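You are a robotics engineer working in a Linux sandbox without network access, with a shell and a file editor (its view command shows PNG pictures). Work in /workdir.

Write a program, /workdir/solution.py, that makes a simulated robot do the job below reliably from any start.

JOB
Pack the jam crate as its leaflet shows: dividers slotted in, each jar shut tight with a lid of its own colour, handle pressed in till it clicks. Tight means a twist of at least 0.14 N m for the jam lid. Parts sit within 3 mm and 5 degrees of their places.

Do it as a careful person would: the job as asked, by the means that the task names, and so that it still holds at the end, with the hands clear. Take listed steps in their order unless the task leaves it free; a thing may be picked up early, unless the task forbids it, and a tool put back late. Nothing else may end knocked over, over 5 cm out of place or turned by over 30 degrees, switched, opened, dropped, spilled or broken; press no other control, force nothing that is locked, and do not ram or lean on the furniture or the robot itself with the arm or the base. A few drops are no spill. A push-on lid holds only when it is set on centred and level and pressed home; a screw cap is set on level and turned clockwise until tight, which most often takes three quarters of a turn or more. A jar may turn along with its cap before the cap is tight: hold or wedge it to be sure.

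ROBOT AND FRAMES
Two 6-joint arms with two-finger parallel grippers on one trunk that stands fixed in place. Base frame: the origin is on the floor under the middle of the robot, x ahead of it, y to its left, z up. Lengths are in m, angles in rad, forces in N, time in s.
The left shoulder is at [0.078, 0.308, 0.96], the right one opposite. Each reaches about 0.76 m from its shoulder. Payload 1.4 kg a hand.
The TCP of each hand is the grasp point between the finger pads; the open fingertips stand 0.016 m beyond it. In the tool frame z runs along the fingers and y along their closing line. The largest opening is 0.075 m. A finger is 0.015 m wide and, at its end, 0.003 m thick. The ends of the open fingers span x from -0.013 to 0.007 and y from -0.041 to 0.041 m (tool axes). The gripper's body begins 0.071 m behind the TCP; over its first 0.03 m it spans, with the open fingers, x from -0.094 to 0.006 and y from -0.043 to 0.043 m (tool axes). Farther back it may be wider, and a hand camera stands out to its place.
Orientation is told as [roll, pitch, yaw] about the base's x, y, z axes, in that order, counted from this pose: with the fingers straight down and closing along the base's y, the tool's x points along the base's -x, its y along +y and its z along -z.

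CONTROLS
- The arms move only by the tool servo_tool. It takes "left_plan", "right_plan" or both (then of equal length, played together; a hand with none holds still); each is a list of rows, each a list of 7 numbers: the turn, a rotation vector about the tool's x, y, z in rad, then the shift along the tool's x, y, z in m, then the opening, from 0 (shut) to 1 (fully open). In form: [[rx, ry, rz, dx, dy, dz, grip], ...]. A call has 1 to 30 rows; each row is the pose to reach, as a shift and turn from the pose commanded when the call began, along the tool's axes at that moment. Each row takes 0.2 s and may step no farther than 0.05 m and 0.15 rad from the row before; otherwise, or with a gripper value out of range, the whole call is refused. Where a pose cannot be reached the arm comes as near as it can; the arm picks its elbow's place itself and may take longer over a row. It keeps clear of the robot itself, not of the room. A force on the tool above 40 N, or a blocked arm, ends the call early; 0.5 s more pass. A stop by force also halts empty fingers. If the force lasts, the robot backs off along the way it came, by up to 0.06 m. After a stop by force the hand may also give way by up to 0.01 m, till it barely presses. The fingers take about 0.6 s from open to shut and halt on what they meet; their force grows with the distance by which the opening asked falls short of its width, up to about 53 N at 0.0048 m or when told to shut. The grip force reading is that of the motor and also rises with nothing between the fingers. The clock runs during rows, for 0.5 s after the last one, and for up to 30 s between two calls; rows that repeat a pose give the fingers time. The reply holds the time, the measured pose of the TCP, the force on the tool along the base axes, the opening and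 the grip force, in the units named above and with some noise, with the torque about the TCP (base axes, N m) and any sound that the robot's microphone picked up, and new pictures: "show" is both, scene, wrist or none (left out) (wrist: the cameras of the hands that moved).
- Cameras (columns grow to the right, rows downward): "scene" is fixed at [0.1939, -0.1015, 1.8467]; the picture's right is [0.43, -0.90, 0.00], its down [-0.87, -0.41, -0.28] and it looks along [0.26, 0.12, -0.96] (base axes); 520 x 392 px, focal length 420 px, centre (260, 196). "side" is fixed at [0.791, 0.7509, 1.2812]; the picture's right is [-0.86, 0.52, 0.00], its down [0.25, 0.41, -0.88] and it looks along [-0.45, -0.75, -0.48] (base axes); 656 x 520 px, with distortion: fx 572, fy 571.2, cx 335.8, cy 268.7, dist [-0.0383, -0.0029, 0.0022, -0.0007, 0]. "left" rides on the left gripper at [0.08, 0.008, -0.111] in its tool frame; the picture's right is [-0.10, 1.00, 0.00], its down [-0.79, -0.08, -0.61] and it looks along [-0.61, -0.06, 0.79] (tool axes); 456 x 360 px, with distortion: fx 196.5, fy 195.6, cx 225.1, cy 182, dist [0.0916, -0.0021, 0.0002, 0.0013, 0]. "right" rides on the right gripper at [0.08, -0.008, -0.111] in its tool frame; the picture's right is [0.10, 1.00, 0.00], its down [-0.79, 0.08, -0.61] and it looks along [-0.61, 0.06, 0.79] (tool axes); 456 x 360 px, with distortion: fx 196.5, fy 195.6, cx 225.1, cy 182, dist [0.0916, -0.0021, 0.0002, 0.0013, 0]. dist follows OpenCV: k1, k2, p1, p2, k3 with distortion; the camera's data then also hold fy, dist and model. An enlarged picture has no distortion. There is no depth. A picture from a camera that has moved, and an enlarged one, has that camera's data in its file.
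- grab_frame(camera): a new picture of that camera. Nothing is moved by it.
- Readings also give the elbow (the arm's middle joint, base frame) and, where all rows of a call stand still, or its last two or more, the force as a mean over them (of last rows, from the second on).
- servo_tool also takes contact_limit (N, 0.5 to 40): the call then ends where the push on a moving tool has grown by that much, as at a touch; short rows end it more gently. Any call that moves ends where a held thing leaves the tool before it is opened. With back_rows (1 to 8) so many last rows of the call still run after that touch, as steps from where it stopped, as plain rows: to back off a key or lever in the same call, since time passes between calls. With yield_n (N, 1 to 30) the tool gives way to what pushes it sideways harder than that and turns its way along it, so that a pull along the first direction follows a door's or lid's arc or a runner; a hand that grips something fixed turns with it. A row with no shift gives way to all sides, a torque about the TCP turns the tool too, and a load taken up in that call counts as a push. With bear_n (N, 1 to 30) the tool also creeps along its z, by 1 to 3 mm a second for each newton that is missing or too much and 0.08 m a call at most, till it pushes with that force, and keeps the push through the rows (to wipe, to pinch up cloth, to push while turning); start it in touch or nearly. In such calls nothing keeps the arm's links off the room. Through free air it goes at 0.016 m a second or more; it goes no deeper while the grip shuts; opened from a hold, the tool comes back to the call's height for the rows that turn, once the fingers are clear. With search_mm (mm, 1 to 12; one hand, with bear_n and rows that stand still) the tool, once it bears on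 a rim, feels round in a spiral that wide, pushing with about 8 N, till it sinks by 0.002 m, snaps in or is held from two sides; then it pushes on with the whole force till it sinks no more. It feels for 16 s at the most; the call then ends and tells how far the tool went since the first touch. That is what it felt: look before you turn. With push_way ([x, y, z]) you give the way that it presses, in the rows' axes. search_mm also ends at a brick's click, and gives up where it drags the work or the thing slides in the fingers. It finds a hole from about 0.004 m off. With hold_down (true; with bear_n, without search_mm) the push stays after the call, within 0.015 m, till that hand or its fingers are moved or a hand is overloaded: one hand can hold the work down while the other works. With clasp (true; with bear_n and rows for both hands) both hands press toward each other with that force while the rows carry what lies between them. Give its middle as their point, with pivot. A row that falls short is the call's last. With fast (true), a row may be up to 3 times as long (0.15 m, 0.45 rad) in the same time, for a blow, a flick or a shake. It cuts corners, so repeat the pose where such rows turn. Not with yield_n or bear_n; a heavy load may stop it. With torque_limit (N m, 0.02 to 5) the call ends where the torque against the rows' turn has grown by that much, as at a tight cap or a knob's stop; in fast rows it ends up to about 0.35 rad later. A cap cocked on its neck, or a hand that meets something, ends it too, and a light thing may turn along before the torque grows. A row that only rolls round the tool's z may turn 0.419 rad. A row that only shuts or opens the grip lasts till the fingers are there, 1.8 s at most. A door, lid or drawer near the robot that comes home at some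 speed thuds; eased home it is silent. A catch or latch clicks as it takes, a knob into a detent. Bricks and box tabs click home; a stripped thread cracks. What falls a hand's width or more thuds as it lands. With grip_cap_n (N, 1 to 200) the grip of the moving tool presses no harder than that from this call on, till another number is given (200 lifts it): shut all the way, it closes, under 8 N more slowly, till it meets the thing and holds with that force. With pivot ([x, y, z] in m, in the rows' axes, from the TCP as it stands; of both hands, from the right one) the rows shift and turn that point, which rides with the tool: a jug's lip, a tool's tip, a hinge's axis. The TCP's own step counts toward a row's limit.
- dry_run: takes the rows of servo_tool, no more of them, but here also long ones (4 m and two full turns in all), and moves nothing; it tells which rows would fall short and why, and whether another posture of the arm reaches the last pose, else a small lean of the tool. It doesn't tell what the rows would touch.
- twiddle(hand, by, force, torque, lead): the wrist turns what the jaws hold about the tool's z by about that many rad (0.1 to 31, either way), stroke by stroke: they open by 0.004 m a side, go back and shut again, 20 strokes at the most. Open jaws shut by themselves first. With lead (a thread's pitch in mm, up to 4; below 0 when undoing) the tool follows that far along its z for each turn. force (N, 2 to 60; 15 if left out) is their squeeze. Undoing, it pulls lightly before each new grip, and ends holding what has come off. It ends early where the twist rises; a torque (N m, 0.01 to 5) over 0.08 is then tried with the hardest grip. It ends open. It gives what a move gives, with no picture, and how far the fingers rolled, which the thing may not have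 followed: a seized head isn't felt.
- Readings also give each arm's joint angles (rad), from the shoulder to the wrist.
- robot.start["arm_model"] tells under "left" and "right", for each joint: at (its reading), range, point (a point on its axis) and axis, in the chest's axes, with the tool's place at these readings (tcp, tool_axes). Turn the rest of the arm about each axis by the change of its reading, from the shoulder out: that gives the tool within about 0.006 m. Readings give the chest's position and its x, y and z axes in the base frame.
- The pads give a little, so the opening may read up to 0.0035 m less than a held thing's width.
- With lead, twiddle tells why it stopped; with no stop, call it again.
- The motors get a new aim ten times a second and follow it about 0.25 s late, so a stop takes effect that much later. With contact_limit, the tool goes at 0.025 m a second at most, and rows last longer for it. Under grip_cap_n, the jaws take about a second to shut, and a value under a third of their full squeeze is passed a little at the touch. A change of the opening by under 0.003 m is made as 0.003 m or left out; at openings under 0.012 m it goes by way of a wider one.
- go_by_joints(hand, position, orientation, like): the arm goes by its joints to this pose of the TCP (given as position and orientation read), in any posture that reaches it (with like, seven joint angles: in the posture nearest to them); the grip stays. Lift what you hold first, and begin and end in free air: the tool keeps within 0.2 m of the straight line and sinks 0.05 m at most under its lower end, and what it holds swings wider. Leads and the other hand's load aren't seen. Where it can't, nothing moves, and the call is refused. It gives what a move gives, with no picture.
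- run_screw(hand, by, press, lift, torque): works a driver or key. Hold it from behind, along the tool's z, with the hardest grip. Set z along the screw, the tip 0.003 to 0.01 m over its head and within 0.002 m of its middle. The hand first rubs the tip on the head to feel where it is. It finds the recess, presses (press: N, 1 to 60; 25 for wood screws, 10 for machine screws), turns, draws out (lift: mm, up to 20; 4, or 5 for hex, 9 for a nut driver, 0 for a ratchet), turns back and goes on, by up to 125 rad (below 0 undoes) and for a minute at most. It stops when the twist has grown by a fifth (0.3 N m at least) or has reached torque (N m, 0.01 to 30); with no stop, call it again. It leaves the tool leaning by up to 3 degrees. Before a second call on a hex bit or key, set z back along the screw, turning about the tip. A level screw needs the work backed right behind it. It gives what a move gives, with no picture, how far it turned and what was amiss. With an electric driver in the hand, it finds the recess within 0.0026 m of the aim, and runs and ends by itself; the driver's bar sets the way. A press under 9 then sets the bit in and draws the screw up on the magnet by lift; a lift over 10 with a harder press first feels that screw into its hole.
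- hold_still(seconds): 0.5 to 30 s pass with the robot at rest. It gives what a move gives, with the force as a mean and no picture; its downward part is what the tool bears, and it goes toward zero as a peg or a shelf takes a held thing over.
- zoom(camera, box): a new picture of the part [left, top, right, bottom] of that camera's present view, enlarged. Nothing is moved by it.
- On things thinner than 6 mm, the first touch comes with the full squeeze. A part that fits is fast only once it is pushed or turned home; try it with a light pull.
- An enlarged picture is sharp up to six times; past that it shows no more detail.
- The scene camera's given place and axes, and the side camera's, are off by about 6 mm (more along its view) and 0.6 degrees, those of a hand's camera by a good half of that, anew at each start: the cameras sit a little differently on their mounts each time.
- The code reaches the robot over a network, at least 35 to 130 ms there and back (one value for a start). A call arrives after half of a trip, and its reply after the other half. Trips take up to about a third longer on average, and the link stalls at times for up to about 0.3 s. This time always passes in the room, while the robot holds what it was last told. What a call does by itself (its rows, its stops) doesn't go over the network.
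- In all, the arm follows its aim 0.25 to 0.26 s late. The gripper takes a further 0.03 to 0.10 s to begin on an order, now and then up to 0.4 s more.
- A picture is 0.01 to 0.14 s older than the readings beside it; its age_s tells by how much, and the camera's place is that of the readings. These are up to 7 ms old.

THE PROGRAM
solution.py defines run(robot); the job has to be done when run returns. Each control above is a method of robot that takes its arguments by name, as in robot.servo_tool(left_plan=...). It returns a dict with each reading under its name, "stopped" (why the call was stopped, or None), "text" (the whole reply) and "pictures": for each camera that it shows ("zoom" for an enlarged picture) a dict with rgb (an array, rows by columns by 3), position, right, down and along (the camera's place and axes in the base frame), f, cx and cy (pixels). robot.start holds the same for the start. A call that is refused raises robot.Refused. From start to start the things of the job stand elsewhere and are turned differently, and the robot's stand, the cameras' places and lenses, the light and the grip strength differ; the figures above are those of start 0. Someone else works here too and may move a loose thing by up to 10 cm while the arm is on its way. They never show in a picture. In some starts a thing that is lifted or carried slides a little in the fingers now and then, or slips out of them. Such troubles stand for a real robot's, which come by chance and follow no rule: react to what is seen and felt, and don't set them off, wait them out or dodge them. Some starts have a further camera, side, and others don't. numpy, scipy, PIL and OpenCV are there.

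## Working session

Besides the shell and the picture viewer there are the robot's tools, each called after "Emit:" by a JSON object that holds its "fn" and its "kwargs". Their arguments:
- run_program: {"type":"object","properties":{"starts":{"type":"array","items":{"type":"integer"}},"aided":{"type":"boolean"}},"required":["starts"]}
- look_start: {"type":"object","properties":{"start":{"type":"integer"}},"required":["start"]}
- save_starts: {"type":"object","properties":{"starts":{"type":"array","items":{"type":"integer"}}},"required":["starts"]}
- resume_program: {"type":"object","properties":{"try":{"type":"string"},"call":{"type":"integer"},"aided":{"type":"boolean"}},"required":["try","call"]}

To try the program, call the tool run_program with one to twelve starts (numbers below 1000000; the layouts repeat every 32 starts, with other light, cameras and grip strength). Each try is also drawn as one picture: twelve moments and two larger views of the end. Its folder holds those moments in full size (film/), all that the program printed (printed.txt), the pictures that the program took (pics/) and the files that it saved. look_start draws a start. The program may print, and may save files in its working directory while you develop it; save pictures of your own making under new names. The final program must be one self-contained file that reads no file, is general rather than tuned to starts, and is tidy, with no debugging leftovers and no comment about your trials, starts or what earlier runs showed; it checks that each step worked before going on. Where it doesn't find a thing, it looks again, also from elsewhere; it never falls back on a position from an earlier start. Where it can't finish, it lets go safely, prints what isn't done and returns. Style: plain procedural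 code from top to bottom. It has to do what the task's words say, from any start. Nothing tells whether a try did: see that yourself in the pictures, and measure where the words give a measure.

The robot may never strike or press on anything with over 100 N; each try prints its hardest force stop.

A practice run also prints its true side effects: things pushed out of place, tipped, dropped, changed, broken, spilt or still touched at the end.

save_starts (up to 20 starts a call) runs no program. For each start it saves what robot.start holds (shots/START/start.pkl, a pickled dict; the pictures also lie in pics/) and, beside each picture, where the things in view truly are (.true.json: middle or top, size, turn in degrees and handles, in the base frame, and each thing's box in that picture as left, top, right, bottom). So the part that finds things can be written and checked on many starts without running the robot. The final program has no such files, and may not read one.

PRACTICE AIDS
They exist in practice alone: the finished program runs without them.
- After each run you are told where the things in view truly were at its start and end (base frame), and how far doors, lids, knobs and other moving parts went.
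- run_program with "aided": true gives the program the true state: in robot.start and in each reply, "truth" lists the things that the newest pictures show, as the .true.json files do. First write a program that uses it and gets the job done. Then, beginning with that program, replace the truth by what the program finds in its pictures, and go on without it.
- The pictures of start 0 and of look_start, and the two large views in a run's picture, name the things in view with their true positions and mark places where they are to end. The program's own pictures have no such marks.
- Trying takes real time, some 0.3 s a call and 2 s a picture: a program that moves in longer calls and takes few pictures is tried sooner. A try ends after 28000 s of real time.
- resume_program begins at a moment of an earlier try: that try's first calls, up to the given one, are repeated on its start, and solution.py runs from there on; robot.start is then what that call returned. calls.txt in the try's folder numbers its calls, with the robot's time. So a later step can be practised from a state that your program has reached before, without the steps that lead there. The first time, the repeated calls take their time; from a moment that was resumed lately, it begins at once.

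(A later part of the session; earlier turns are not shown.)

```bash
cd /workdir; ls runs/040_start122; tail -80 runs/040_start122/trace.txt | cut -c1-220
```

```text
calls.txt
film
film.png
fit0004.jpg
fit0005.jpg
fit0006.jpg
fit0007.jpg
fit0008.jpg
fit0009.jpg
fit0010.jpg
fit0011.jpg
fit0012.jpg
fit0013.jpg
fit0014.jpg
fit0015.jpg
fit0016.jpg
fit0017.jpg
fit0020.jpg
fit0022.jpg
fit0023.jpg
fit0025.jpg
fit0027.jpg
fit0031.jpg
fit0033.jpg
fit0034.jpg
fit0036.jpg
fit0038.jpg
fit0040.jpg
fit0041.jpg
fit0042.jpg
fit0043.jpg
fit0044.jpg
fit0045.jpg
fit0046.jpg
fit0047.jpg
fit0048.jpg
fit0049.jpg
fit0050.jpg
fit0051.jpg
fit0052.jpg
fit0053.jpg
fit0057.jpg
fit0058.jpg
fit0059.jpg
fit0061.jpg
fit0064.jpg
fit0068.jpg
fit0070.jpg
fit0071.jpg
fit0073.jpg
fit0074.jpg
fit0076.jpg
fit0077.jpg
fit0096.jpg
fit0103.jpg
fit0104.jpg
fit0107.jpg
fit0108.jpg
fit0109.jpg
fit0111.jpg
fit0117.jpg
fit0120.jpg
fit0122.jpg
fit0123.jpg
fit0125.jpg
fit0126.jpg
fit0129.jpg
fit0130.jpg
fit0145.jpg
fit0152.jpg
fit0153.jpg
fit0156.jpg
fit0157.jpg
fit0158.jpg
fit0160.jpg
fit0163.jpg
fit0167.jpg
fit0169.jpg
fit0170.jpg
fit0172.jpg
fit0173.jpg
fit0175.jpg
fit0176.jpg
fit0190.jpg
fit0197.jpg
fit0198.jpg
fit0201.jpg
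fit0202.jpg
fit0204.jpg
fit0207.jpg
fit0211.jpg
fit0213.jpg
fit0214.jpg
fit0216.jpg
fit0217.jpg
fit0220.jpg
fit0221.jpg
fit0227.jpg
fit0232.jpg
fit0233.jpg
fit0237.jpg
fit0238.jpg
fit0240.jpg
fit0247.jpg
fit0252.jpg
fit0254.jpg
fit0255.jpg
fit0257.jpg
fit0258.jpg
fit0260.jpg
fit0261.jpg
fit0268.jpg
fit0273.jpg
fit0274.jpg
fit0278.jpg
fit0279.jpg
fit0281.jpg
fit0285.jpg
fit0289.jpg
fit0291.jpg
fit0292.jpg
fit0294.jpg
fit0295.jpg
fit0298.jpg
fit0299.jpg
fit0306.jpg
fit0311.jpg
fit0312.jpg
fit0315.jpg
fit0316.jpg
fit0318.jpg
fit0324.jpg
fit0328.jpg
fit0330.jpg
fit0331.jpg
fit0333.jpg
fit0334.jpg
fit0338.jpg
fit0339.jpg
fit0349.jpg
fit0354.jpg
fit0355.jpg
fit0358.jpg
fit0359.jpg
fit0361.jpg
fit0365.jpg
fit0369.jpg
fit0371.jpg
fit0372.jpg
fit0374.jpg
fit0375.jpg
fit0376.jpg
fit0377.jpg
fit0384.jpg
fit0389.jpg
fit0390.jpg
fit0394.jpg
fit0395.jpg
fit0397.jpg
fit0400.jpg
fit0404.jpg
fit0406.jpg
fit0407.jpg
fit0409.jpg
fit0410.jpg
fit0414.jpg
fit0415.jpg
fit0428.jpg
fit0432.jpg
fit0433.jpg
fit0437.jpg
fit0438.jpg
fit0440.jpg
fit0444.jpg
fit0447.jpg
fit0449.jpg
fit0450.jpg
fit0451.jpg
fit0453.jpg
fit0454.jpg
fit0457.jpg
fit0458.jpg
fit0477.jpg
fit0496.jpg
fit0516.jpg
fit0538.jpg
fit0539.jpg
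fit0542.jpg
fit0543.jpg
fit0545.jpg
fit0548.jpg
fit0552.jpg
fit0554.jpg
fit0555.jpg
fit0556.jpg
fit0558.jpg
fit0559.jpg
fit0561.jpg
fit0562.jpg
fit0587.jpg
fit0603.jpg
fit0619.jpg
fit0639.jpg
fit0640.jpg
fit0643.jpg
fit0644.jpg
fit0646.jpg
fit0650.jpg
fit0653.jpg
fit0655.jpg
fit0656.jpg
fit0657.jpg
fit0659.jpg
fit0660.jpg
fit0663.jpg
fit0664.jpg
fit0687.jpg
fit0705.jpg
fit0721.jpg
fit0741.jpg
fit0742.jpg
fit0746.jpg
fit0747.jpg
fit0749.jpg
fit0753.jpg
fit0756.jpg
fit0758.jpg
fit0769.jpg
fit0773.jpg
fit0774.jpg
fit0776.jpg
fit0784.jpg
fit0788.jpg
fit0790.jpg
fit0791.jpg
fit0792.jpg
fit0794.jpg
fit0795.jpg
fit0798.jpg
fit0799.jpg
fit0820.jpg
fit0839.jpg
fit0858.jpg
fit0883.jpg
fit0884.jpg
fit0888.jpg
fit0889.jpg
fit0891.jpg
fit0894.jpg
fit0897.jpg
fit0899.jpg
fit0910.jpg
fit0914.jpg
fit0915.jpg
fit0917.jpg
fit0922.jpg
fit0926.jpg
fit0928.jpg
fit0929.jpg
fit0930.jpg
fit0932.jpg
fit0933.jpg
fit0935.jpg
fit0936.jpg
fit0958.jpg
fit0975.jpg
fit0992.jpg
fit1012.jpg
fit1013.jpg
fit1016.jpg
fit1017.jpg
fit1019.jpg
fit1023.jpg
fit1026.jpg
fit1028.jpg
fit1039.jpg
fit1042.jpg
fit1043.jpg
fit1045.jpg
fit1047.jpg
fit1051.jpg
fit1053.jpg
fit1054.jpg
fit1055.jpg
fit1057.jpg
fit1058.jpg
fit1061.jpg
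fit1062.jpg
fit1085.jpg
fit1102.jpg
fit1118.jpg
fit1138.jpg
fit1139.jpg
fit1142.jpg
fit1143.jpg
fit1144.jpg
fit1146.jpg
fit1153.jpg
fit1156.jpg
fit1158.jpg
fit1159.jpg
fit1161.jpg
fit1162.jpg
fit1163.jpg
fit1164.jpg
fit1166.jpg
fit1167.jpg
fit1168.jpg
fit1169.jpg
fit1178.jpg
fit1179.jpg
fit1181.jpg
fit1182.jpg
fit1183.jpg
fit1184.jpg
fit1187.jpg
fit1188.jpg
fit1189.jpg
fit1190.jpg
fit1201.jpg
fit1202.jpg
fit1204.jpg
fit1205.jpg
fit1206.jpg
fit1207.jpg
fit1210.jpg
fit1211.jpg
fit1212.jpg
fit1213.jpg
fit1226.jpg
fit1227.jpg
fit1229.jpg
fit1230.jpg
fit1231.jpg
fit1232.jpg
fit1236.jpg
fit1237.jpg
fit1238.jpg
fit1239.jpg
fit1252.jpg
fit1253.jpg
fit1255.jpg
fit1256.jpg
fit1257.jpg
fit1258.jpg
fit1262.jpg
fit1263.jpg
fit1264.jpg
fit1265.jpg
fit1275.jpg
fit1276.jpg
fit1278.jpg
fit1279.jpg
fit1280.jpg
fit1281.jpg
fit1285.jpg
fit1286.jpg
fit1287.jpg
fit1288.jpg
fit1301.jpg
fit1302.jpg
fit1304.jpg
fit1305.jpg
fit1306.jpg
fit1307.jpg
fit1310.jpg
fit1311.jpg
fit1312.jpg
fit1313.jpg
fit1322.jpg
fit1323.jpg
fit1325.jpg
fit1326.jpg
fit1327.jpg
fit1328.jpg
fit1330.jpg
fit1331.jpg
fit1332.jpg
fit1333.jpg
fit1344.jpg
fit1345.jpg
fit1347.jpg
fit1348.jpg
fit1349.jpg
fit1350.jpg
fit1352.jpg
fit1353.jpg
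fit1354.jpg
fit1355.jpg
fit1363.jpg
fit1364.jpg
fit1366.jpg
fit1367.jpg
fit1368.jpg
fit1369.jpg
fit1372.jpg
fit1373.jpg
fit1374.jpg
fit1375.jpg
fit1383.jpg
fit1384.jpg
fit1386.jpg
fit1387.jpg
fit1388.jpg
fit1389.jpg
fit1391.jpg
fit1392.jpg
fit1393.jpg
fit1394.jpg
fit1405.jpg
fit1406.jpg
fit1408.jpg
fit1409.jpg
fit1410.jpg
fit1411.jpg
fit1413.jpg
fit1414.jpg
fit1415.jpg
fit1416.jpg
fit1425.jpg
fit1426.jpg
fit1429.jpg
fit1430.jpg
fit1432.jpg
fit1433.jpg
fit1434.jpg
fit1435.jpg
fit1439.jpg
fit1440.jpg
fit1441.jpg
fit1442.jpg
fit1449.jpg
fit1450.jpg
fit1452.jpg
fit1453.jpg
fit1454.jpg
fit1455.jpg
fit1459.jpg
fit1460.jpg
fit1461.jpg
fit1462.jpg
fit1471.jpg
fit1472.jpg
fit1474.jpg
fit1475.jpg
fit1476.jpg
fit1477.jpg
fit1481.jpg
fit1482.jpg
fit1483.jpg
fit1484.jpg
fit1493.jpg
fit1494.jpg
fit1496.jpg
fit1497.jpg
fit1498.jpg
fit1499.jpg
fit1503.jpg
fit1504.jpg
fit1505.jpg
fit1506.jpg
fit1514.jpg
fit1515.jpg
fit1517.jpg
fit1518.jpg
fit1519.jpg
fit1520.jpg
fit1522.jpg
fit1523.jpg
fit1524.jpg
fit1525.jpg
fit1540.jpg
fit1541.jpg
fit1543.jpg
fit1544.jpg
fit1545.jpg
fit1546.jpg
fit1549.jpg
fit1550.jpg
fit1551.jpg
fit1552.jpg
fit1561.jpg
fit1562.jpg
fit1565.jpg
fit1566.jpg
fit1568.jpg
fit1569.jpg
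fit1570.jpg
fit1571.jpg
fit1573.jpg
fit1574.jpg
fit1575.jpg
fit1576.jpg
fit1585.jpg
fit1586.jpg
fit1588.jpg
fit1589.jpg
fit1590.jpg
fit1591.jpg
fit1593.jpg
fit1594.jpg
fit1595.jpg
fit1596.jpg
fit1604.jpg
fit1605.jpg
fit1607.jpg
fit1608.jpg
fit1609.jpg
fit1610.jpg
fit1613.jpg
fit1614.jpg
fit1615.jpg
fit1616.jpg
fit1626.jpg
fit1627.jpg
fit1629.jpg
fit1630.jpg
fit1631.jpg
fit1632.jpg
fit1634.jpg
fit1635.jpg
fit1636.jpg
fit1637.jpg
fit1644.jpg
fit1645.jpg
fit1647.jpg
fit1648.jpg
fit1649.jpg
fit1650.jpg
fit1653.jpg
fit1654.jpg
fit1655.jpg
fit1656.jpg
fit1667.jpg
fit1668.jpg
fit1670.jpg
fit1671.jpg
fit1672.jpg
fit1673.jpg
fit1675.jpg
fit1676.jpg
fit1677.jpg
fit1678.jpg
fit1686.jpg
fit1687.jpg
fit1690.jpg
fit1691.jpg
fit1693.jpg
fit1694.jpg
fit1695.jpg
fit1696.jpg
fit1699.jpg
fit1700.jpg
fit1701.jpg
fit1702.jpg
fit1709.jpg
fit1710.jpg
fit1712.jpg
fit1713.jpg
fit1714.jpg
fit1715.jpg
fit1719.jpg
fit1720.jpg
fit1721.jpg
fit1722.jpg
fit1733.jpg
fit1734.jpg
fit1736.jpg
fit1737.jpg
fit1738.jpg
fit1739.jpg
fit1742.jpg
fit1743.jpg
fit1744.jpg
fit1745.jpg
fit1753.jpg
fit1754.jpg
fit1756.jpg
fit1757.jpg
fit1758.jpg
fit1759.jpg
fit1761.jpg
fit1762.jpg
fit1763.jpg
fit1764.jpg
fit1771.jpg
fit1772.jpg
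fit1774.jpg
fit1775.jpg
fit1776.jpg
fit1777.jpg
fit1779.jpg
fit1780.jpg
fit1781.jpg
fit1782.jpg
fit1798.jpg
fit1799.jpg
fit1801.jpg
fit1802.jpg
fit1803.jpg
fit1804.jpg
fit1808.jpg
fit1809.jpg
fit1810.jpg
fit1811.jpg
fit1822.jpg
fit1823.jpg
fit1826.jpg
fit1827.jpg
fit1829.jpg
fit1830.jpg
fit1831.jpg
fit1832.jpg
fit1836.jpg
fit1837.jpg
fit1838.jpg
fit1839.jpg
fit1853.jpg
fit1854.jpg
fit1856.jpg
fit1857.jpg
fit1858.jpg
fit1859.jpg
fit1861.jpg
fit1862.jpg
fit1863.jpg
fit1864.jpg
fit1872.jpg
fit1873.jpg
fit1875.jpg
fit1876.jpg
fit1877.jpg
fit1878.jpg
fit1882.jpg
fit1883.jpg
fit1884.jpg
fit1885.jpg
fit1895.jpg
fit1896.jpg
fit1898.jpg
fit1899.jpg
fit1900.jpg
fit1901.jpg
fit1905.jpg
fit1906.jpg
fit1907.jpg
fit1908.jpg
fit1917.jpg
fit1918.jpg
fit1919.jpg
fit1921.jpg
fit1922.jpg
fit1923.jpg
fit1924.jpg
fit1925.jpg
fit1928.jpg
fit1929.jpg
fit1930.jpg
fit1931.jpg
fit1939.jpg
fit1940.jpg
fit1941.jpg
fit1943.jpg
fit1944.jpg
fit1945.jpg
fit1946.jpg
fit1947.jpg
fit1951.jpg
fit1952.jpg
fit1953.jpg
fit1954.jpg
fit1955.jpg
fit1968.jpg
fit1969.jpg
fit1972.jpg
fit1973.jpg
fit1974.jpg
fit1976.jpg
fit1977.jpg
fit1978.jpg
fit1979.jpg
fit1980.jpg
fit1984.jpg
fit1985.jpg
fit1986.jpg
fit1987.jpg
fit1988.jpg
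fit1998.jpg
fit1999.jpg
fit2000.jpg
fit2002.jpg
fit2003.jpg
fit2004.jpg
fit2005.jpg
fit2006.jpg
fit2008.jpg
fit2009.jpg
fit2010.jpg
fit2011.jpg
fit2012.jpg
fit2019.jpg
fit2020.jpg
fit2021.jpg
fit2023.jpg
fit2024.jpg
fit2025.jpg
fit2026.jpg
fit2027.jpg
fit2029.jpg
fit2030.jpg
fit2031.jpg
fit2032.jpg
fit2033.jpg
fit2041.jpg
fit2042.jpg
fit2043.jpg
fit2045.jpg
fit2046.jpg
fit2047.jpg
fit2048.jpg
fit2051.jpg
fit2052.jpg
fit2053.jpg
fit2054.jpg
fit2065.jpg
fit2066.jpg
fit2068.jpg
fit2069.jpg
fit2070.jpg
fit2071.jpg
fit2075.jpg
fit2076.jpg
fit2077.jpg
fit2078.jpg
fit2088.jpg
fit2089.jpg
fit2091.jpg
fit2092.jpg
fit2093.jpg
fit2094.jpg
fit2097.jpg
fit2098.jpg
fit2099.jpg
fit2100.jpg
fit2109.jpg
fit2114.jpg
fit2115.jpg
fit2117.jpg
fit2118.jpg
fit2122.jpg
fit2123.jpg
fit2124.jpg
fit2126.jpg
fit2128.jpg
fit2132.jpg
fit2134.jpg
fit2135.jpg
fit2137.jpg
fit2138.jpg
fit2139.jpg
fit2140.jpg
fit2144.jpg
fit2145.jpg
fit2146.jpg
< truncated lines 799-1474 >
...311.jpg
raw1312.jpg
raw1313.jpg
raw1322.jpg
raw1323.jpg
raw1325.jpg
raw1326.jpg
raw1327.jpg
raw1328.jpg
raw1330.jpg
raw1331.jpg
raw1332.jpg
raw1333.jpg
raw1344.jpg
raw1345.jpg
raw1347.jpg
raw1348.jpg
raw1349.jpg
raw1350.jpg
raw1352.jpg
raw1353.jpg
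raw1354.jpg
raw1355.jpg
raw1363.jpg
raw1364.jpg
raw1366.jpg
raw1367.jpg
raw1368.jpg
raw1369.jpg
raw1372.jpg
raw1373.jpg
raw1374.jpg
raw1375.jpg
raw1383.jpg
raw1384.jpg
raw1386.jpg
raw1387.jpg
raw1388.jpg
raw1389.jpg
raw1391.jpg
raw1392.jpg
raw1393.jpg
raw1394.jpg
raw1405.jpg
raw1406.jpg
raw1408.jpg
raw1409.jpg
raw1410.jpg
raw1411.jpg
raw1413.jpg
raw1414.jpg
raw1415.jpg
raw1416.jpg
raw1425.jpg
raw1426.jpg
raw1429.jpg
raw1430.jpg
raw1432.jpg
raw1433.jpg
raw1434.jpg
raw1435.jpg
raw1439.jpg
raw1440.jpg
raw1441.jpg
raw1442.jpg
raw1449.jpg
raw1450.jpg
raw1452.jpg
raw1453.jpg
raw1454.jpg
raw1455.jpg
raw1459.jpg
raw1460.jpg
raw1461.jpg
raw1462.jpg
raw1471.jpg
raw1472.jpg
raw1474.jpg
raw1475.jpg
raw1476.jpg
raw1477.jpg
raw1481.jpg
raw1482.jpg
raw1483.jpg
raw1484.jpg
raw1493.jpg
raw1494.jpg
raw1496.jpg
raw1497.jpg
raw1498.jpg
raw1499.jpg
raw1503.jpg
raw1504.jpg
raw1505.jpg
raw1506.jpg
raw1514.jpg
raw1515.jpg
raw1517.jpg
raw1518.jpg
raw1519.jpg
raw1520.jpg
raw1522.jpg
raw1523.jpg
raw1524.jpg
raw1525.jpg
raw1540.jpg
raw1541.jpg
raw1543.jpg
raw1544.jpg
raw1545.jpg
raw1546.jpg
raw1549.jpg
raw1550.jpg
raw1551.jpg
raw1552.jpg
raw1561.jpg
raw1562.jpg
raw1565.jpg
raw1566.jpg
raw1568.jpg
raw1569.jpg
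raw1570.jpg
raw1571.jpg
raw1573.jpg
raw1574.jpg
raw1575.jpg
raw1576.jpg
raw1585.jpg
raw1586.jpg
raw1588.jpg
raw1589.jpg
raw1590.jpg
raw1591.jpg
raw1593.jpg
raw1594.jpg
raw1595.jpg
raw1596.jpg
raw1604.jpg
raw1605.jpg
raw1607.jpg
raw1608.jpg
raw1609.jpg
raw1610.jpg
raw1613.jpg
raw1614.jpg
raw1615.jpg
raw1616.jpg
raw1626.jpg
raw1627.jpg
raw1629.jpg
raw1630.jpg
raw1631.jpg
raw1632.jpg
raw1634.jpg
raw1635.jpg
raw1636.jpg
raw1637.jpg
raw1644.jpg
raw1645.jpg
raw1647.jpg
raw1648.jpg
raw1649.jpg
raw1650.jpg
raw1653.jpg
raw1654.jpg
raw1655.jpg
raw1656.jpg
raw1667.jpg
raw1668.jpg
raw1670.jpg
raw1671.jpg
raw1672.jpg
raw1673.jpg
raw1675.jpg
raw1676.jpg
raw1677.jpg
raw1678.jpg
raw1686.jpg
raw1687.jpg
raw1690.jpg
raw1691.jpg
raw1693.jpg
raw1694.jpg
raw1695.jpg
raw1696.jpg
raw1699.jpg
raw1700.jpg
raw1701.jpg
raw1702.jpg
raw1709.jpg
raw1710.jpg
raw1712.jpg
raw1713.jpg
raw1714.jpg
raw1715.jpg
raw1719.jpg
raw1720.jpg
raw1721.jpg
raw1722.jpg
raw1733.jpg
raw1734.jpg
raw1736.jpg
raw1737.jpg
raw1738.jpg
raw1739.jpg
raw1742.jpg
raw1743.jpg
raw1744.jpg
raw1745.jpg
raw1753.jpg
raw1754.jpg
raw1756.jpg
raw1757.jpg
raw1758.jpg
raw1759.jpg
raw1761.jpg
raw1762.jpg
raw1763.jpg
raw1764.jpg
raw1771.jpg
raw1772.jpg
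raw1774.jpg
raw1775.jpg
raw1776.jpg
raw1777.jpg
raw1779.jpg
raw1780.jpg
raw1781.jpg
raw1782.jpg
raw1798.jpg
raw1799.jpg
raw1801.jpg
raw1802.jpg
raw1803.jpg
raw1804.jpg
raw1808.jpg
raw1809.jpg
raw1810.jpg
raw1811.jpg
raw1822.jpg
raw1823.jpg
raw1826.jpg
raw1827.jpg
raw1829.jpg
raw1830.jpg
raw1831.jpg
raw1832.jpg
raw1836.jpg
raw1837.jpg
raw1838.jpg
raw1839.jpg
raw1853.jpg
raw1854.jpg
raw1856.jpg
raw1857.jpg
raw1858.jpg
raw1859.jpg
raw1861.jpg
raw1862.jpg
raw1863.jpg
raw1864.jpg
raw1872.jpg
raw1873.jpg
raw1875.jpg
raw1876.jpg
raw1877.jpg
raw1878.jpg
raw1882.jpg
raw1883.jpg
raw1884.jpg
raw1885.jpg
raw1895.jpg
raw1896.jpg
raw1898.jpg
raw1899.jpg
raw1900.jpg
raw1901.jpg
raw1905.jpg
raw1906.jpg
raw1907.jpg
raw1908.jpg
raw1917.jpg
raw1918.jpg
raw1919.jpg
raw1921.jpg
raw1922.jpg
raw1923.jpg
raw1924.jpg
raw1925.jpg
raw1928.jpg
raw1929.jpg
raw1930.jpg
raw1931.jpg
raw1939.jpg
raw1940.jpg
raw1941.jpg
raw1943.jpg
raw1944.jpg
raw1945.jpg
raw1946.jpg
raw1947.jpg
raw1951.jpg
raw1952.jpg
raw1953.jpg
raw1954.jpg
raw1955.jpg
raw1968.jpg
raw1969.jpg
raw1972.jpg
raw1973.jpg
raw1974.jpg
raw1976.jpg
raw1977.jpg
raw1978.jpg
raw1979.jpg
raw1980.jpg
raw1984.jpg
raw1985.jpg
raw1986.jpg
raw1987.jpg
raw1988.jpg
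raw1998.jpg
raw1999.jpg
raw2000.jpg
raw2002.jpg
raw2003.jpg
raw2004.jpg
raw2005.jpg
raw2006.jpg
raw2008.jpg
raw2009.jpg
raw2010.jpg
raw2011.jpg
raw2012.jpg
raw2019.jpg
raw2020.jpg
raw2021.jpg
raw2023.jpg
raw2024.jpg
raw2025.jpg
raw2026.jpg
raw2027.jpg
raw2029.jpg
raw2030.jpg
raw2031.jpg
raw2032.jpg
raw2033.jpg
raw2041.jpg
raw2042.jpg
raw2043.jpg
raw2045.jpg
raw2046.jpg
raw2047.jpg
raw2048.jpg
raw2051.jpg
raw2052.jpg
raw2053.jpg
raw2054.jpg
raw2065.jpg
raw2066.jpg
raw2068.jpg
raw2069.jpg
raw2070.jpg
raw2071.jpg
raw2075.jpg
raw2076.jpg
raw2077.jpg
raw2078.jpg
raw2088.jpg
raw2089.jpg
raw2091.jpg
raw2092.jpg
raw2093.jpg
raw2094.jpg
raw2097.jpg
raw2098.jpg
raw2099.jpg
raw2100.jpg
raw2109.jpg
raw2114.jpg
raw2115.jpg
raw2117.jpg
raw2118.jpg
raw2122.jpg
raw2123.jpg
raw2124.jpg
raw2126.jpg
raw2128.jpg
raw2132.jpg
raw2134.jpg
raw2135.jpg
raw2137.jpg
raw2138.jpg
raw2139.jpg
raw2140.jpg
raw2144.jpg
raw2145.jpg
raw2146.jpg
raw2147.jpg
raw2157.jpg
raw2158.jpg
raw2160.jpg
raw2161.jpg
raw2162.jpg
raw2163.jpg
raw2167.jpg
raw2168.jpg
raw2169.jpg
raw2170.jpg
raw2182.jpg
raw2183.jpg
raw2185.jpg
raw2186.jpg
raw2187.jpg
raw2188.jpg
raw2192.jpg
raw2193.jpg
raw2194.jpg
raw2195.jpg
raw2207.jpg
raw2208.jpg
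raw2210.jpg
raw2211.jpg
raw2212.jpg
raw2213.jpg
raw2217.jpg
raw2218.jpg
raw2219.jpg
raw2220.jpg
raw2232.jpg
raw2233.jpg
raw2235.jpg
raw2236.jpg
raw2237.jpg
raw2238.jpg
raw2241.jpg
raw2242.jpg
raw2243.jpg
raw2244.jpg
raw2255.jpg
raw2256.jpg
raw2258.jpg
raw2259.jpg
raw2260.jpg
raw2261.jpg
raw2264.jpg
raw2265.jpg
raw2266.jpg
raw2267.jpg
raw2279.jpg
raw2280.jpg
raw2282.jpg
raw2283.jpg
raw2284.jpg
raw2285.jpg
raw2289.jpg
raw2290.jpg
raw2291.jpg
raw2292.jpg
raw2303.jpg
raw2304.jpg
raw2306.jpg
raw2307.jpg
raw2308.jpg
raw2309.jpg
raw2312.jpg
raw2313.jpg
raw2314.jpg
raw2315.jpg
raw2324.jpg
raw2325.jpg
raw2327.jpg
raw2328.jpg
raw2329.jpg
raw2330.jpg
raw2332.jpg
raw2333.jpg
raw2334.jpg
raw2335.jpg
raw2349.jpg
raw2350.jpg
raw2352.jpg
raw2353.jpg
raw2354.jpg
raw2355.jpg
raw2358.jpg
raw2359.jpg
raw2360.jpg
raw2361.jpg
raw2369.jpg
raw2370.jpg
raw2372.jpg
raw2373.jpg
raw2374.jpg
raw2375.jpg
raw2379.jpg
raw2380.jpg
raw2381.jpg
raw2382.jpg
raw2392.jpg
raw2393.jpg
raw2395.jpg
raw2396.jpg
raw2397.jpg
raw2398.jpg
raw2400.jpg
raw2401.jpg
raw2402.jpg
raw2403.jpg
raw2413.jpg
raw2414.jpg
raw2417.jpg
raw2418.jpg
raw2420.jpg
raw2421.jpg
raw2422.jpg
raw2423.jpg
raw2427.jpg
raw2428.jpg
raw2429.jpg
raw2430.jpg
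raw2437.jpg
raw2438.jpg
raw2440.jpg
raw2441.jpg
raw2442.jpg
raw2443.jpg
raw2445.jpg
raw2446.jpg
raw2447.jpg
raw2448.jpg
raw2455.jpg
raw2456.jpg
raw2458.jpg
raw2459.jpg
raw2460.jpg
raw2461.jpg
raw2465.jpg
raw2466.jpg
raw2467.jpg
raw2468.jpg
raw2475.jpg
raw2476.jpg
raw2478.jpg
raw2479.jpg
raw2480.jpg
raw2481.jpg
raw2485.jpg
raw2486.jpg
raw2487.jpg
raw2488.jpg
raw2495.jpg
raw2496.jpg
raw2498.jpg
raw2499.jpg
raw2500.jpg
raw2501.jpg
raw2503.jpg
raw2504.jpg
raw2505.jpg
raw2506.jpg
raw2514.jpg
raw2515.jpg
raw2517.jpg
raw2518.jpg
raw2519.jpg
raw2520.jpg
raw2524.jpg
raw2525.jpg
raw2526.jpg
raw2527.jpg
raw2536.jpg
raw2537.jpg
raw2540.jpg
raw2541.jpg
raw2543.jpg
raw2544.jpg
raw2545.jpg
raw2546.jpg
raw2549.jpg
raw2550.jpg
raw2551.jpg
raw2552.jpg
raw2561.jpg
raw2562.jpg
raw2564.jpg
raw2565.jpg
raw2566.jpg
raw2567.jpg
raw2570.jpg
raw2571.jpg
raw2572.jpg
raw2573.jpg
raw2582.jpg
raw2583.jpg
raw2585.jpg
raw2586.jpg
raw2587.jpg
raw2588.jpg
raw2592.jpg
raw2593.jpg
raw2594.jpg
raw2595.jpg
raw2606.jpg
raw2607.jpg
raw2609.jpg
raw2610.jpg
raw2611.jpg
raw2612.jpg
raw2615.jpg
raw2616.jpg
raw2617.jpg
raw2618.jpg
raw2625.jpg
raw2626.jpg
raw2628.jpg
raw2629.jpg
raw2630.jpg
raw2631.jpg
raw2633.jpg
raw2634.jpg
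raw2635.jpg
raw2636.jpg
raw2644.jpg
raw2645.jpg
raw2647.jpg
raw2648.jpg
raw2649.jpg
raw2650.jpg
raw2652.jpg
raw2653.jpg
raw2654.jpg
raw2655.jpg
raw2665.jpg
raw2666.jpg
raw2669.jpg
raw2670.jpg
raw2672.jpg
raw2673.jpg
raw2674.jpg
raw2675.jpg
raw2677.jpg
raw2678.jpg
raw2679.jpg
raw2680.jpg
raw2691.jpg
raw2692.jpg
raw2694.jpg
raw2695.jpg
raw2696.jpg
raw2697.jpg
raw2700.jpg
raw2701.jpg
raw2702.jpg
raw2703.jpg
raw2710.jpg
raw2711.jpg
raw2713.jpg
raw2714.jpg
raw2715.jpg
raw2716.jpg
raw2720.jpg
raw2721.jpg
raw2722.jpg
raw2723.jpg
raw2732.jpg
raw2733.jpg
raw2734.jpg
raw2736.jpg
raw2737.jpg
raw2738.jpg
raw2739.jpg
raw2743.jpg
raw2744.jpg
raw2745.jpg
raw2746.jpg
raw2758.jpg
raw2759.jpg
raw2760.jpg
raw2762.jpg
raw2763.jpg
raw2764.jpg
raw2765.jpg
raw2767.jpg
raw2768.jpg
raw2769.jpg
raw2770.jpg
raw2782.jpg
raw2783.jpg
raw2784.jpg
raw2786.jpg
raw2787.jpg
raw2788.jpg
raw2789.jpg
raw2792.jpg
raw2793.jpg
raw2794.jpg
raw2795.jpg
raw2796.jpg
raw2810.jpg
raw2811.jpg
raw2816.jpg
raw2817.jpg
raw2828.jpg
raw2830.jpg
raw2831.jpg
raw2832.jpg
solution.py
state0054.pkl
state0104.pkl
state0153.pkl
state0198.pkl
state0233.pkl
state0274.pkl
state0312.pkl
state0355.pkl
state0390.pkl
state0433.pkl
state0539.pkl
state0640.pkl
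state0742.pkl
state0769.pkl
state0884.pkl
state0910.pkl
state1013.pkl
state1039.pkl
state1139.pkl
state2119.pkl
state2833.pkl
trace.txt
[2723 2175s] fit scene handle q 0.64 n 115 moved [ 0.1  1.4 -0.2 -2.2  0.5  0.6] other 0.50 
[2723 2175s] SLIPPED handle
[2725 2178s] settled [-0.  -0.  -0.2 -0.3 -1.1 15.2]
[2726 2179s] lower [ 0.2 -0.4  0.3  0.8 -0.4 14.8] lag 2.6 [0.4, 3.1, 4.2]
[2727 2180s] lower [-0.  -0.5 -0.1  3.3 -1.5 12.7] lag 3.5 [-4.4, -1.1, 4.1]
[2728 2180s] lower [-0.1 -0.6 -0.1  3.6 -1.6 12.7] lag 6.6 [0.0, -0.1, 2.7]
[2729 2181s] lower [-0.1 -0.8 -0.1  4.2 -1.4 12.4] lag 9.2 [3.4, -2.7, 3.9]
[2732 2184s] fit right handle q 0.32 n 63 moved [-0.1  0.3  0.  -0.6 -0.3 -2.4] other 0.40 REJECTED
[2733 2184s] fit right handle q 0.48 n 54 moved [  0.5   1.6  -0.6 -15.4   1.1   0.4] other 0.32 
[2733 2184s] SLIPPED handle
[2734 2184s] fit right rack q 0.79 n 190 moved [ 0.1  0.3 -0.   0.4  0.6 -0.2] other 0.79 
[2736 2186s] fit right rack q 0.77 n 155 moved [ 0.1  0.1  0.1 -0.  -0.1 -0.1]  
[2737 2186s] fit right handle q 0.42 n 54 moved [-0.  -0.   0.   1.  -0.1 -0. ] other 0.44 
[2738 2186s] fit scene rack q 0.77 n 383 moved [-0.2 -0.  -0.   1.2  0.2  0.1] other 0.78 
[2739 2186s] fit scene handle q 0.71 n 115 moved [ 1.   0.4  0.2 11.6  2.   1.7] other 0.31 
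[2739 2186s] SLIPPED handle
[2743 2189s] fit right rack q 0.73 n 229 moved [ 0.1  0.2  0.1  1.1 -0.  -0.2]  
[2744 2189s] fit right handle q 0.42 n 54 moved [ 0.2 -0.4  0.1  0.6  0.3 -1.3] other 0.41 
[2745 2189s] fit scene rack q 0.81 n 400 moved [-0.2 -0.  -0.   1.3  0.2  0.7] other 0.81 
[2746 2189s] fit scene handle q 0.62 n 116 moved [ 0.8  0.5 -0.  -0.7  1.6  0. ] other 0.63 
[2751 2194s] settled [-0.1  0.1 -0.  -0.2 -1.4 14.5]
[2752 2195s] lower [-0.  -0.4 -0.1  1.5 -1.2 14.7] lag 3.2 [-0.2, 1.7, 3.5]
[2753 2196s] lower [-0.1 -0.3  0.5  1.8 -0.1 13.4] lag 4.8 [-2.5, 0.9, 2.7]
[2754 2197s] lower [ 0.  -0.5  0.3  3.4  0.2 12.5] lag 6.9 [-1.4, -0.2, 2.9]
[2755 2197s] lower [ 0.  -0.6 -0.2  3.5 -0.7 12.5] lag 9.9 [0.6, -0.2, 1.9]
[2758 2200s] fit right handle q 0.33 n 50 moved [ 0.   0.7 -0.1 -1.   0.2 -0.6] other 0.36 REJECTED
[2759 2200s] fit right handle q 0.33 n 50 moved [ 0.   0.7 -0.1 -0.9  0.1 -0.6] other 0.36 REJECTED
[2760 2200s] fit right rack q 0.74 n 224 moved [ 0.1  0.3  0.1  0.6  0.3 -0.5] other 0.74 
[2762 2201s] fit right rack q 0.74 n 209 moved [ 0.1  0.2  0.1  0.4  0.4 -0.2]  
[2763 2201s] fit right handle q 0.34 n 49 moved [ 0.1  0.7 -0.  -1.   0.2 -0.6] other 0.41 
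[2764 2201s] fit scene rack q 0.81 n 397 moved [-0.2 -0.  -0.   1.2  0.2  0.6] other 0.81 
[2765 2201s] fit scene handle q 0.57 n 117 moved [ 0.4  0.5  0.1 -0.2  0.8  0.2] other 0.64 
[2767 2203s] fit right rack q 0.73 n 225 moved [ 0.1  0.2  0.1  0.1 -0.1 -0.3]  
[2768 2203s] fit right handle q 0.40 n 46 moved [ 0.1  0.1 -0.1 -0.1  0.4 -0.2] other 0.39 
[2769 2203s] fit scene rack q 0.80 n 386 moved [-0.1 -0.  -0.   1.2  0.2  0.1] other 0.80 
[2770 2203s] fit scene handle q 0.61 n 117 moved [ 0.1  0.7 -0.1 -1.4  0.3 -1.2] other 0.66 
[2774 2208s] settled [ 0.   0.  -0.2  0.5 -0.7 16.4]
[2775 2208s] lower [-0.1 -0.2 -0.2  0.6 -1.  15. ] lag 1.6 [-0.3, 0.1, 1.5]
[2776 2209s] lower [-0.1 -0.1 -0.2  0.7 -0.8 12.7] lag 2.4 [-3.8, 0.0, 3.4]
[2777 2210s] lower [-0.  -0.7  0.2  3.7 -0.9 12.5] lag 5.1 [5.5, 2.3, 2.7]
[2778 2211s] lower [ 0.1 -0.8  0.   4.  -0.8 12.1] lag 7.7 [-0.3, 0.5, 1.6]
[2779 2212s] lower [-0.  -0.8  0.   4.  -0.3 12. ] lag 10.6 [-0.4, -1.2, 6.0]
[2782 2214s] fit right handle q 0.30 n 32 moved [-0.   0.5 -0.  -1.  -0.   0.3] other 0.23 REJECTED
[2783 2214s] fit right handle q 0.30 n 32 moved [-0.   0.5 -0.  -1.  -0.   0.3] other 0.07 REJECTED
[2784 2214s] fit right rack q 0.74 n 225 moved [0.1 0.2 0.1 0.4 0.3 0. ] other 0.74 
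[2786 2216s] fit right rack q 0.74 n 209 moved [-0.   0.1  0.   0.4 -0.3 -0. ]  
[2787 2216s] fit right handle q 0.36 n 32 moved [ 0.2  0.7 -0.1 -1.2  0.4  0.6] other 0.23 
[2788 2216s] fit scene rack q 0.80 n 386 moved [-0.1 -0.  -0.   1.2  0.2  0. ] other 0.81 
[2789 2216s] fit scene handle q 0.61 n 118 moved [ 0.4  0.9  0.  -1.   0.4  0. ] other 0.62 
[2792 2218s] fit right rack q 0.73 n 223 moved [ 0.   0.3  0.1 -0.1 -0.  -0.1]  
[2793 2218s] fit right handle q 0.24 n 22 moved [ 0.1  0.1 -0.  -0.1  0.3  0.1] other 0.24 REJECTED
[2794 2218s] fit right handle q 0.41 n 26 moved [ 0.2 -0.   0.1  0.4  0.2  0. ] other 0.42 
[2795 2218s] fit scene rack q 0.81 n 388 moved [-0.2 -0.  -0.   1.2  0.2  0.4] other 0.81 
[2796 2218s] fit scene handle q 0.58 n 118 moved [  0.  -12.4   1.5  15.8   1.3   7.3] other 0.36 
[2796 2218s] SLIPPED handle
[2802 2224s] settled [ 0.   0.2 -0.2 -0.2 -0.7 14.9]
[2803 2225s] lower [-0.  -0.2 -0.2  2.2 -0.7 15.7] lag 3.8 [-3.7, 0.6, 1.1]
[2804 2226s] lower [ 0.3 -0.1  0.3 -0.1  0.  11.8] lag 2.9 [1.3, 2.5, -4.6]
[2805 2227s] lower [ 0.1 -0.1  0.2  0.1 -0.1  9.7] lag 3.8 [-1.2, 0.3, 3.5]
[2806 2228s] lower [-0.1 -0.4 -0.1  2.6 -0.8  8.7] lag 5.8 [-1.3, 0.9, 2.5]
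[2807 2229s] lower [-0.2 -0.6 -0.1  3.1 -0.9  8.4] lag 8.5 [-3.3, 1.8, 4.6]
[2809 2231s] no route
[2810 2231s] fit scene crate q 0.70 n 604 moved [-0.  -0.   0.   0.1 -0.1  0.3] other 0.70 
[2811 2231s] fit scene rack q 0.80 n 391 moved [-0.2 -0.  -0.   1.3  0.2  0.9] other 0.80 
[2812 2231s] SETBACK -1
[2813 2231s] deliver handle None 0.0
[2816 2240s] fit right handle q 0.29 n 22 moved [ 0.1  0.1 -0.1 -0.3  0.9  4.9] other 0.35 REJECTED
[2817 2240s] fit right handle q 0.61 n 20 moved [  0.8  11.6  -1.4 -23.8  -0.  -11.6] other 0.31 
[2817 2240s] SLIPPED handle
[2819 2242s] lower [ 0.  -0.3  0.3 -0.1 -0.2  1.2] lag -1.2 [0.0, -0.3, 1.3]
[2820 2243s] lower [ 0.4 -0.1  0.2 -0.4  0.8 -1.3] lag -0.7 [1.1, -0.5, 1.8]
[2821 2244s] lower [-0.1 -0.5 -0.1  2.1 -0.9 -0.4] lag 3.2 [-1.0, -1.7, -1.6]
[2822 2245s] lower [-0.2 -0.5 -0.   2.7 -0.3 -0.9] lag 5.7 [0.0, -1.6, 3.1]
[2823 2246s] lower [-0.2 -0.6 -0.   3.1 -0.3 -1.2] lag 8.4 [-0.5, -1.1, 3.8]
[2828 2250s] fit right handle q 0.72 n 81 moved [-0.1 -0.1  6.5 18.8  7.5  0.8] other 0.19 
[2828 2250s] SLIPPED handle
[2830 2256s] fit scene crate q 0.70 n 604 moved [ 0.  -0.   0.   0.1 -0.1  0.3] other 0.69 
[2831 2256s] fit scene rack q 0.79 n 464 moved [-0.1 -0.1  0.   1.2  0.1 -0.6] other 0.79 
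[2832 2256s] fit scene handle q 0.91 n 214 moved [-0.1 -0.2  0.   0.9  1.9 -1.1] other 0.91 
[2833 2256s] checkpoint
```

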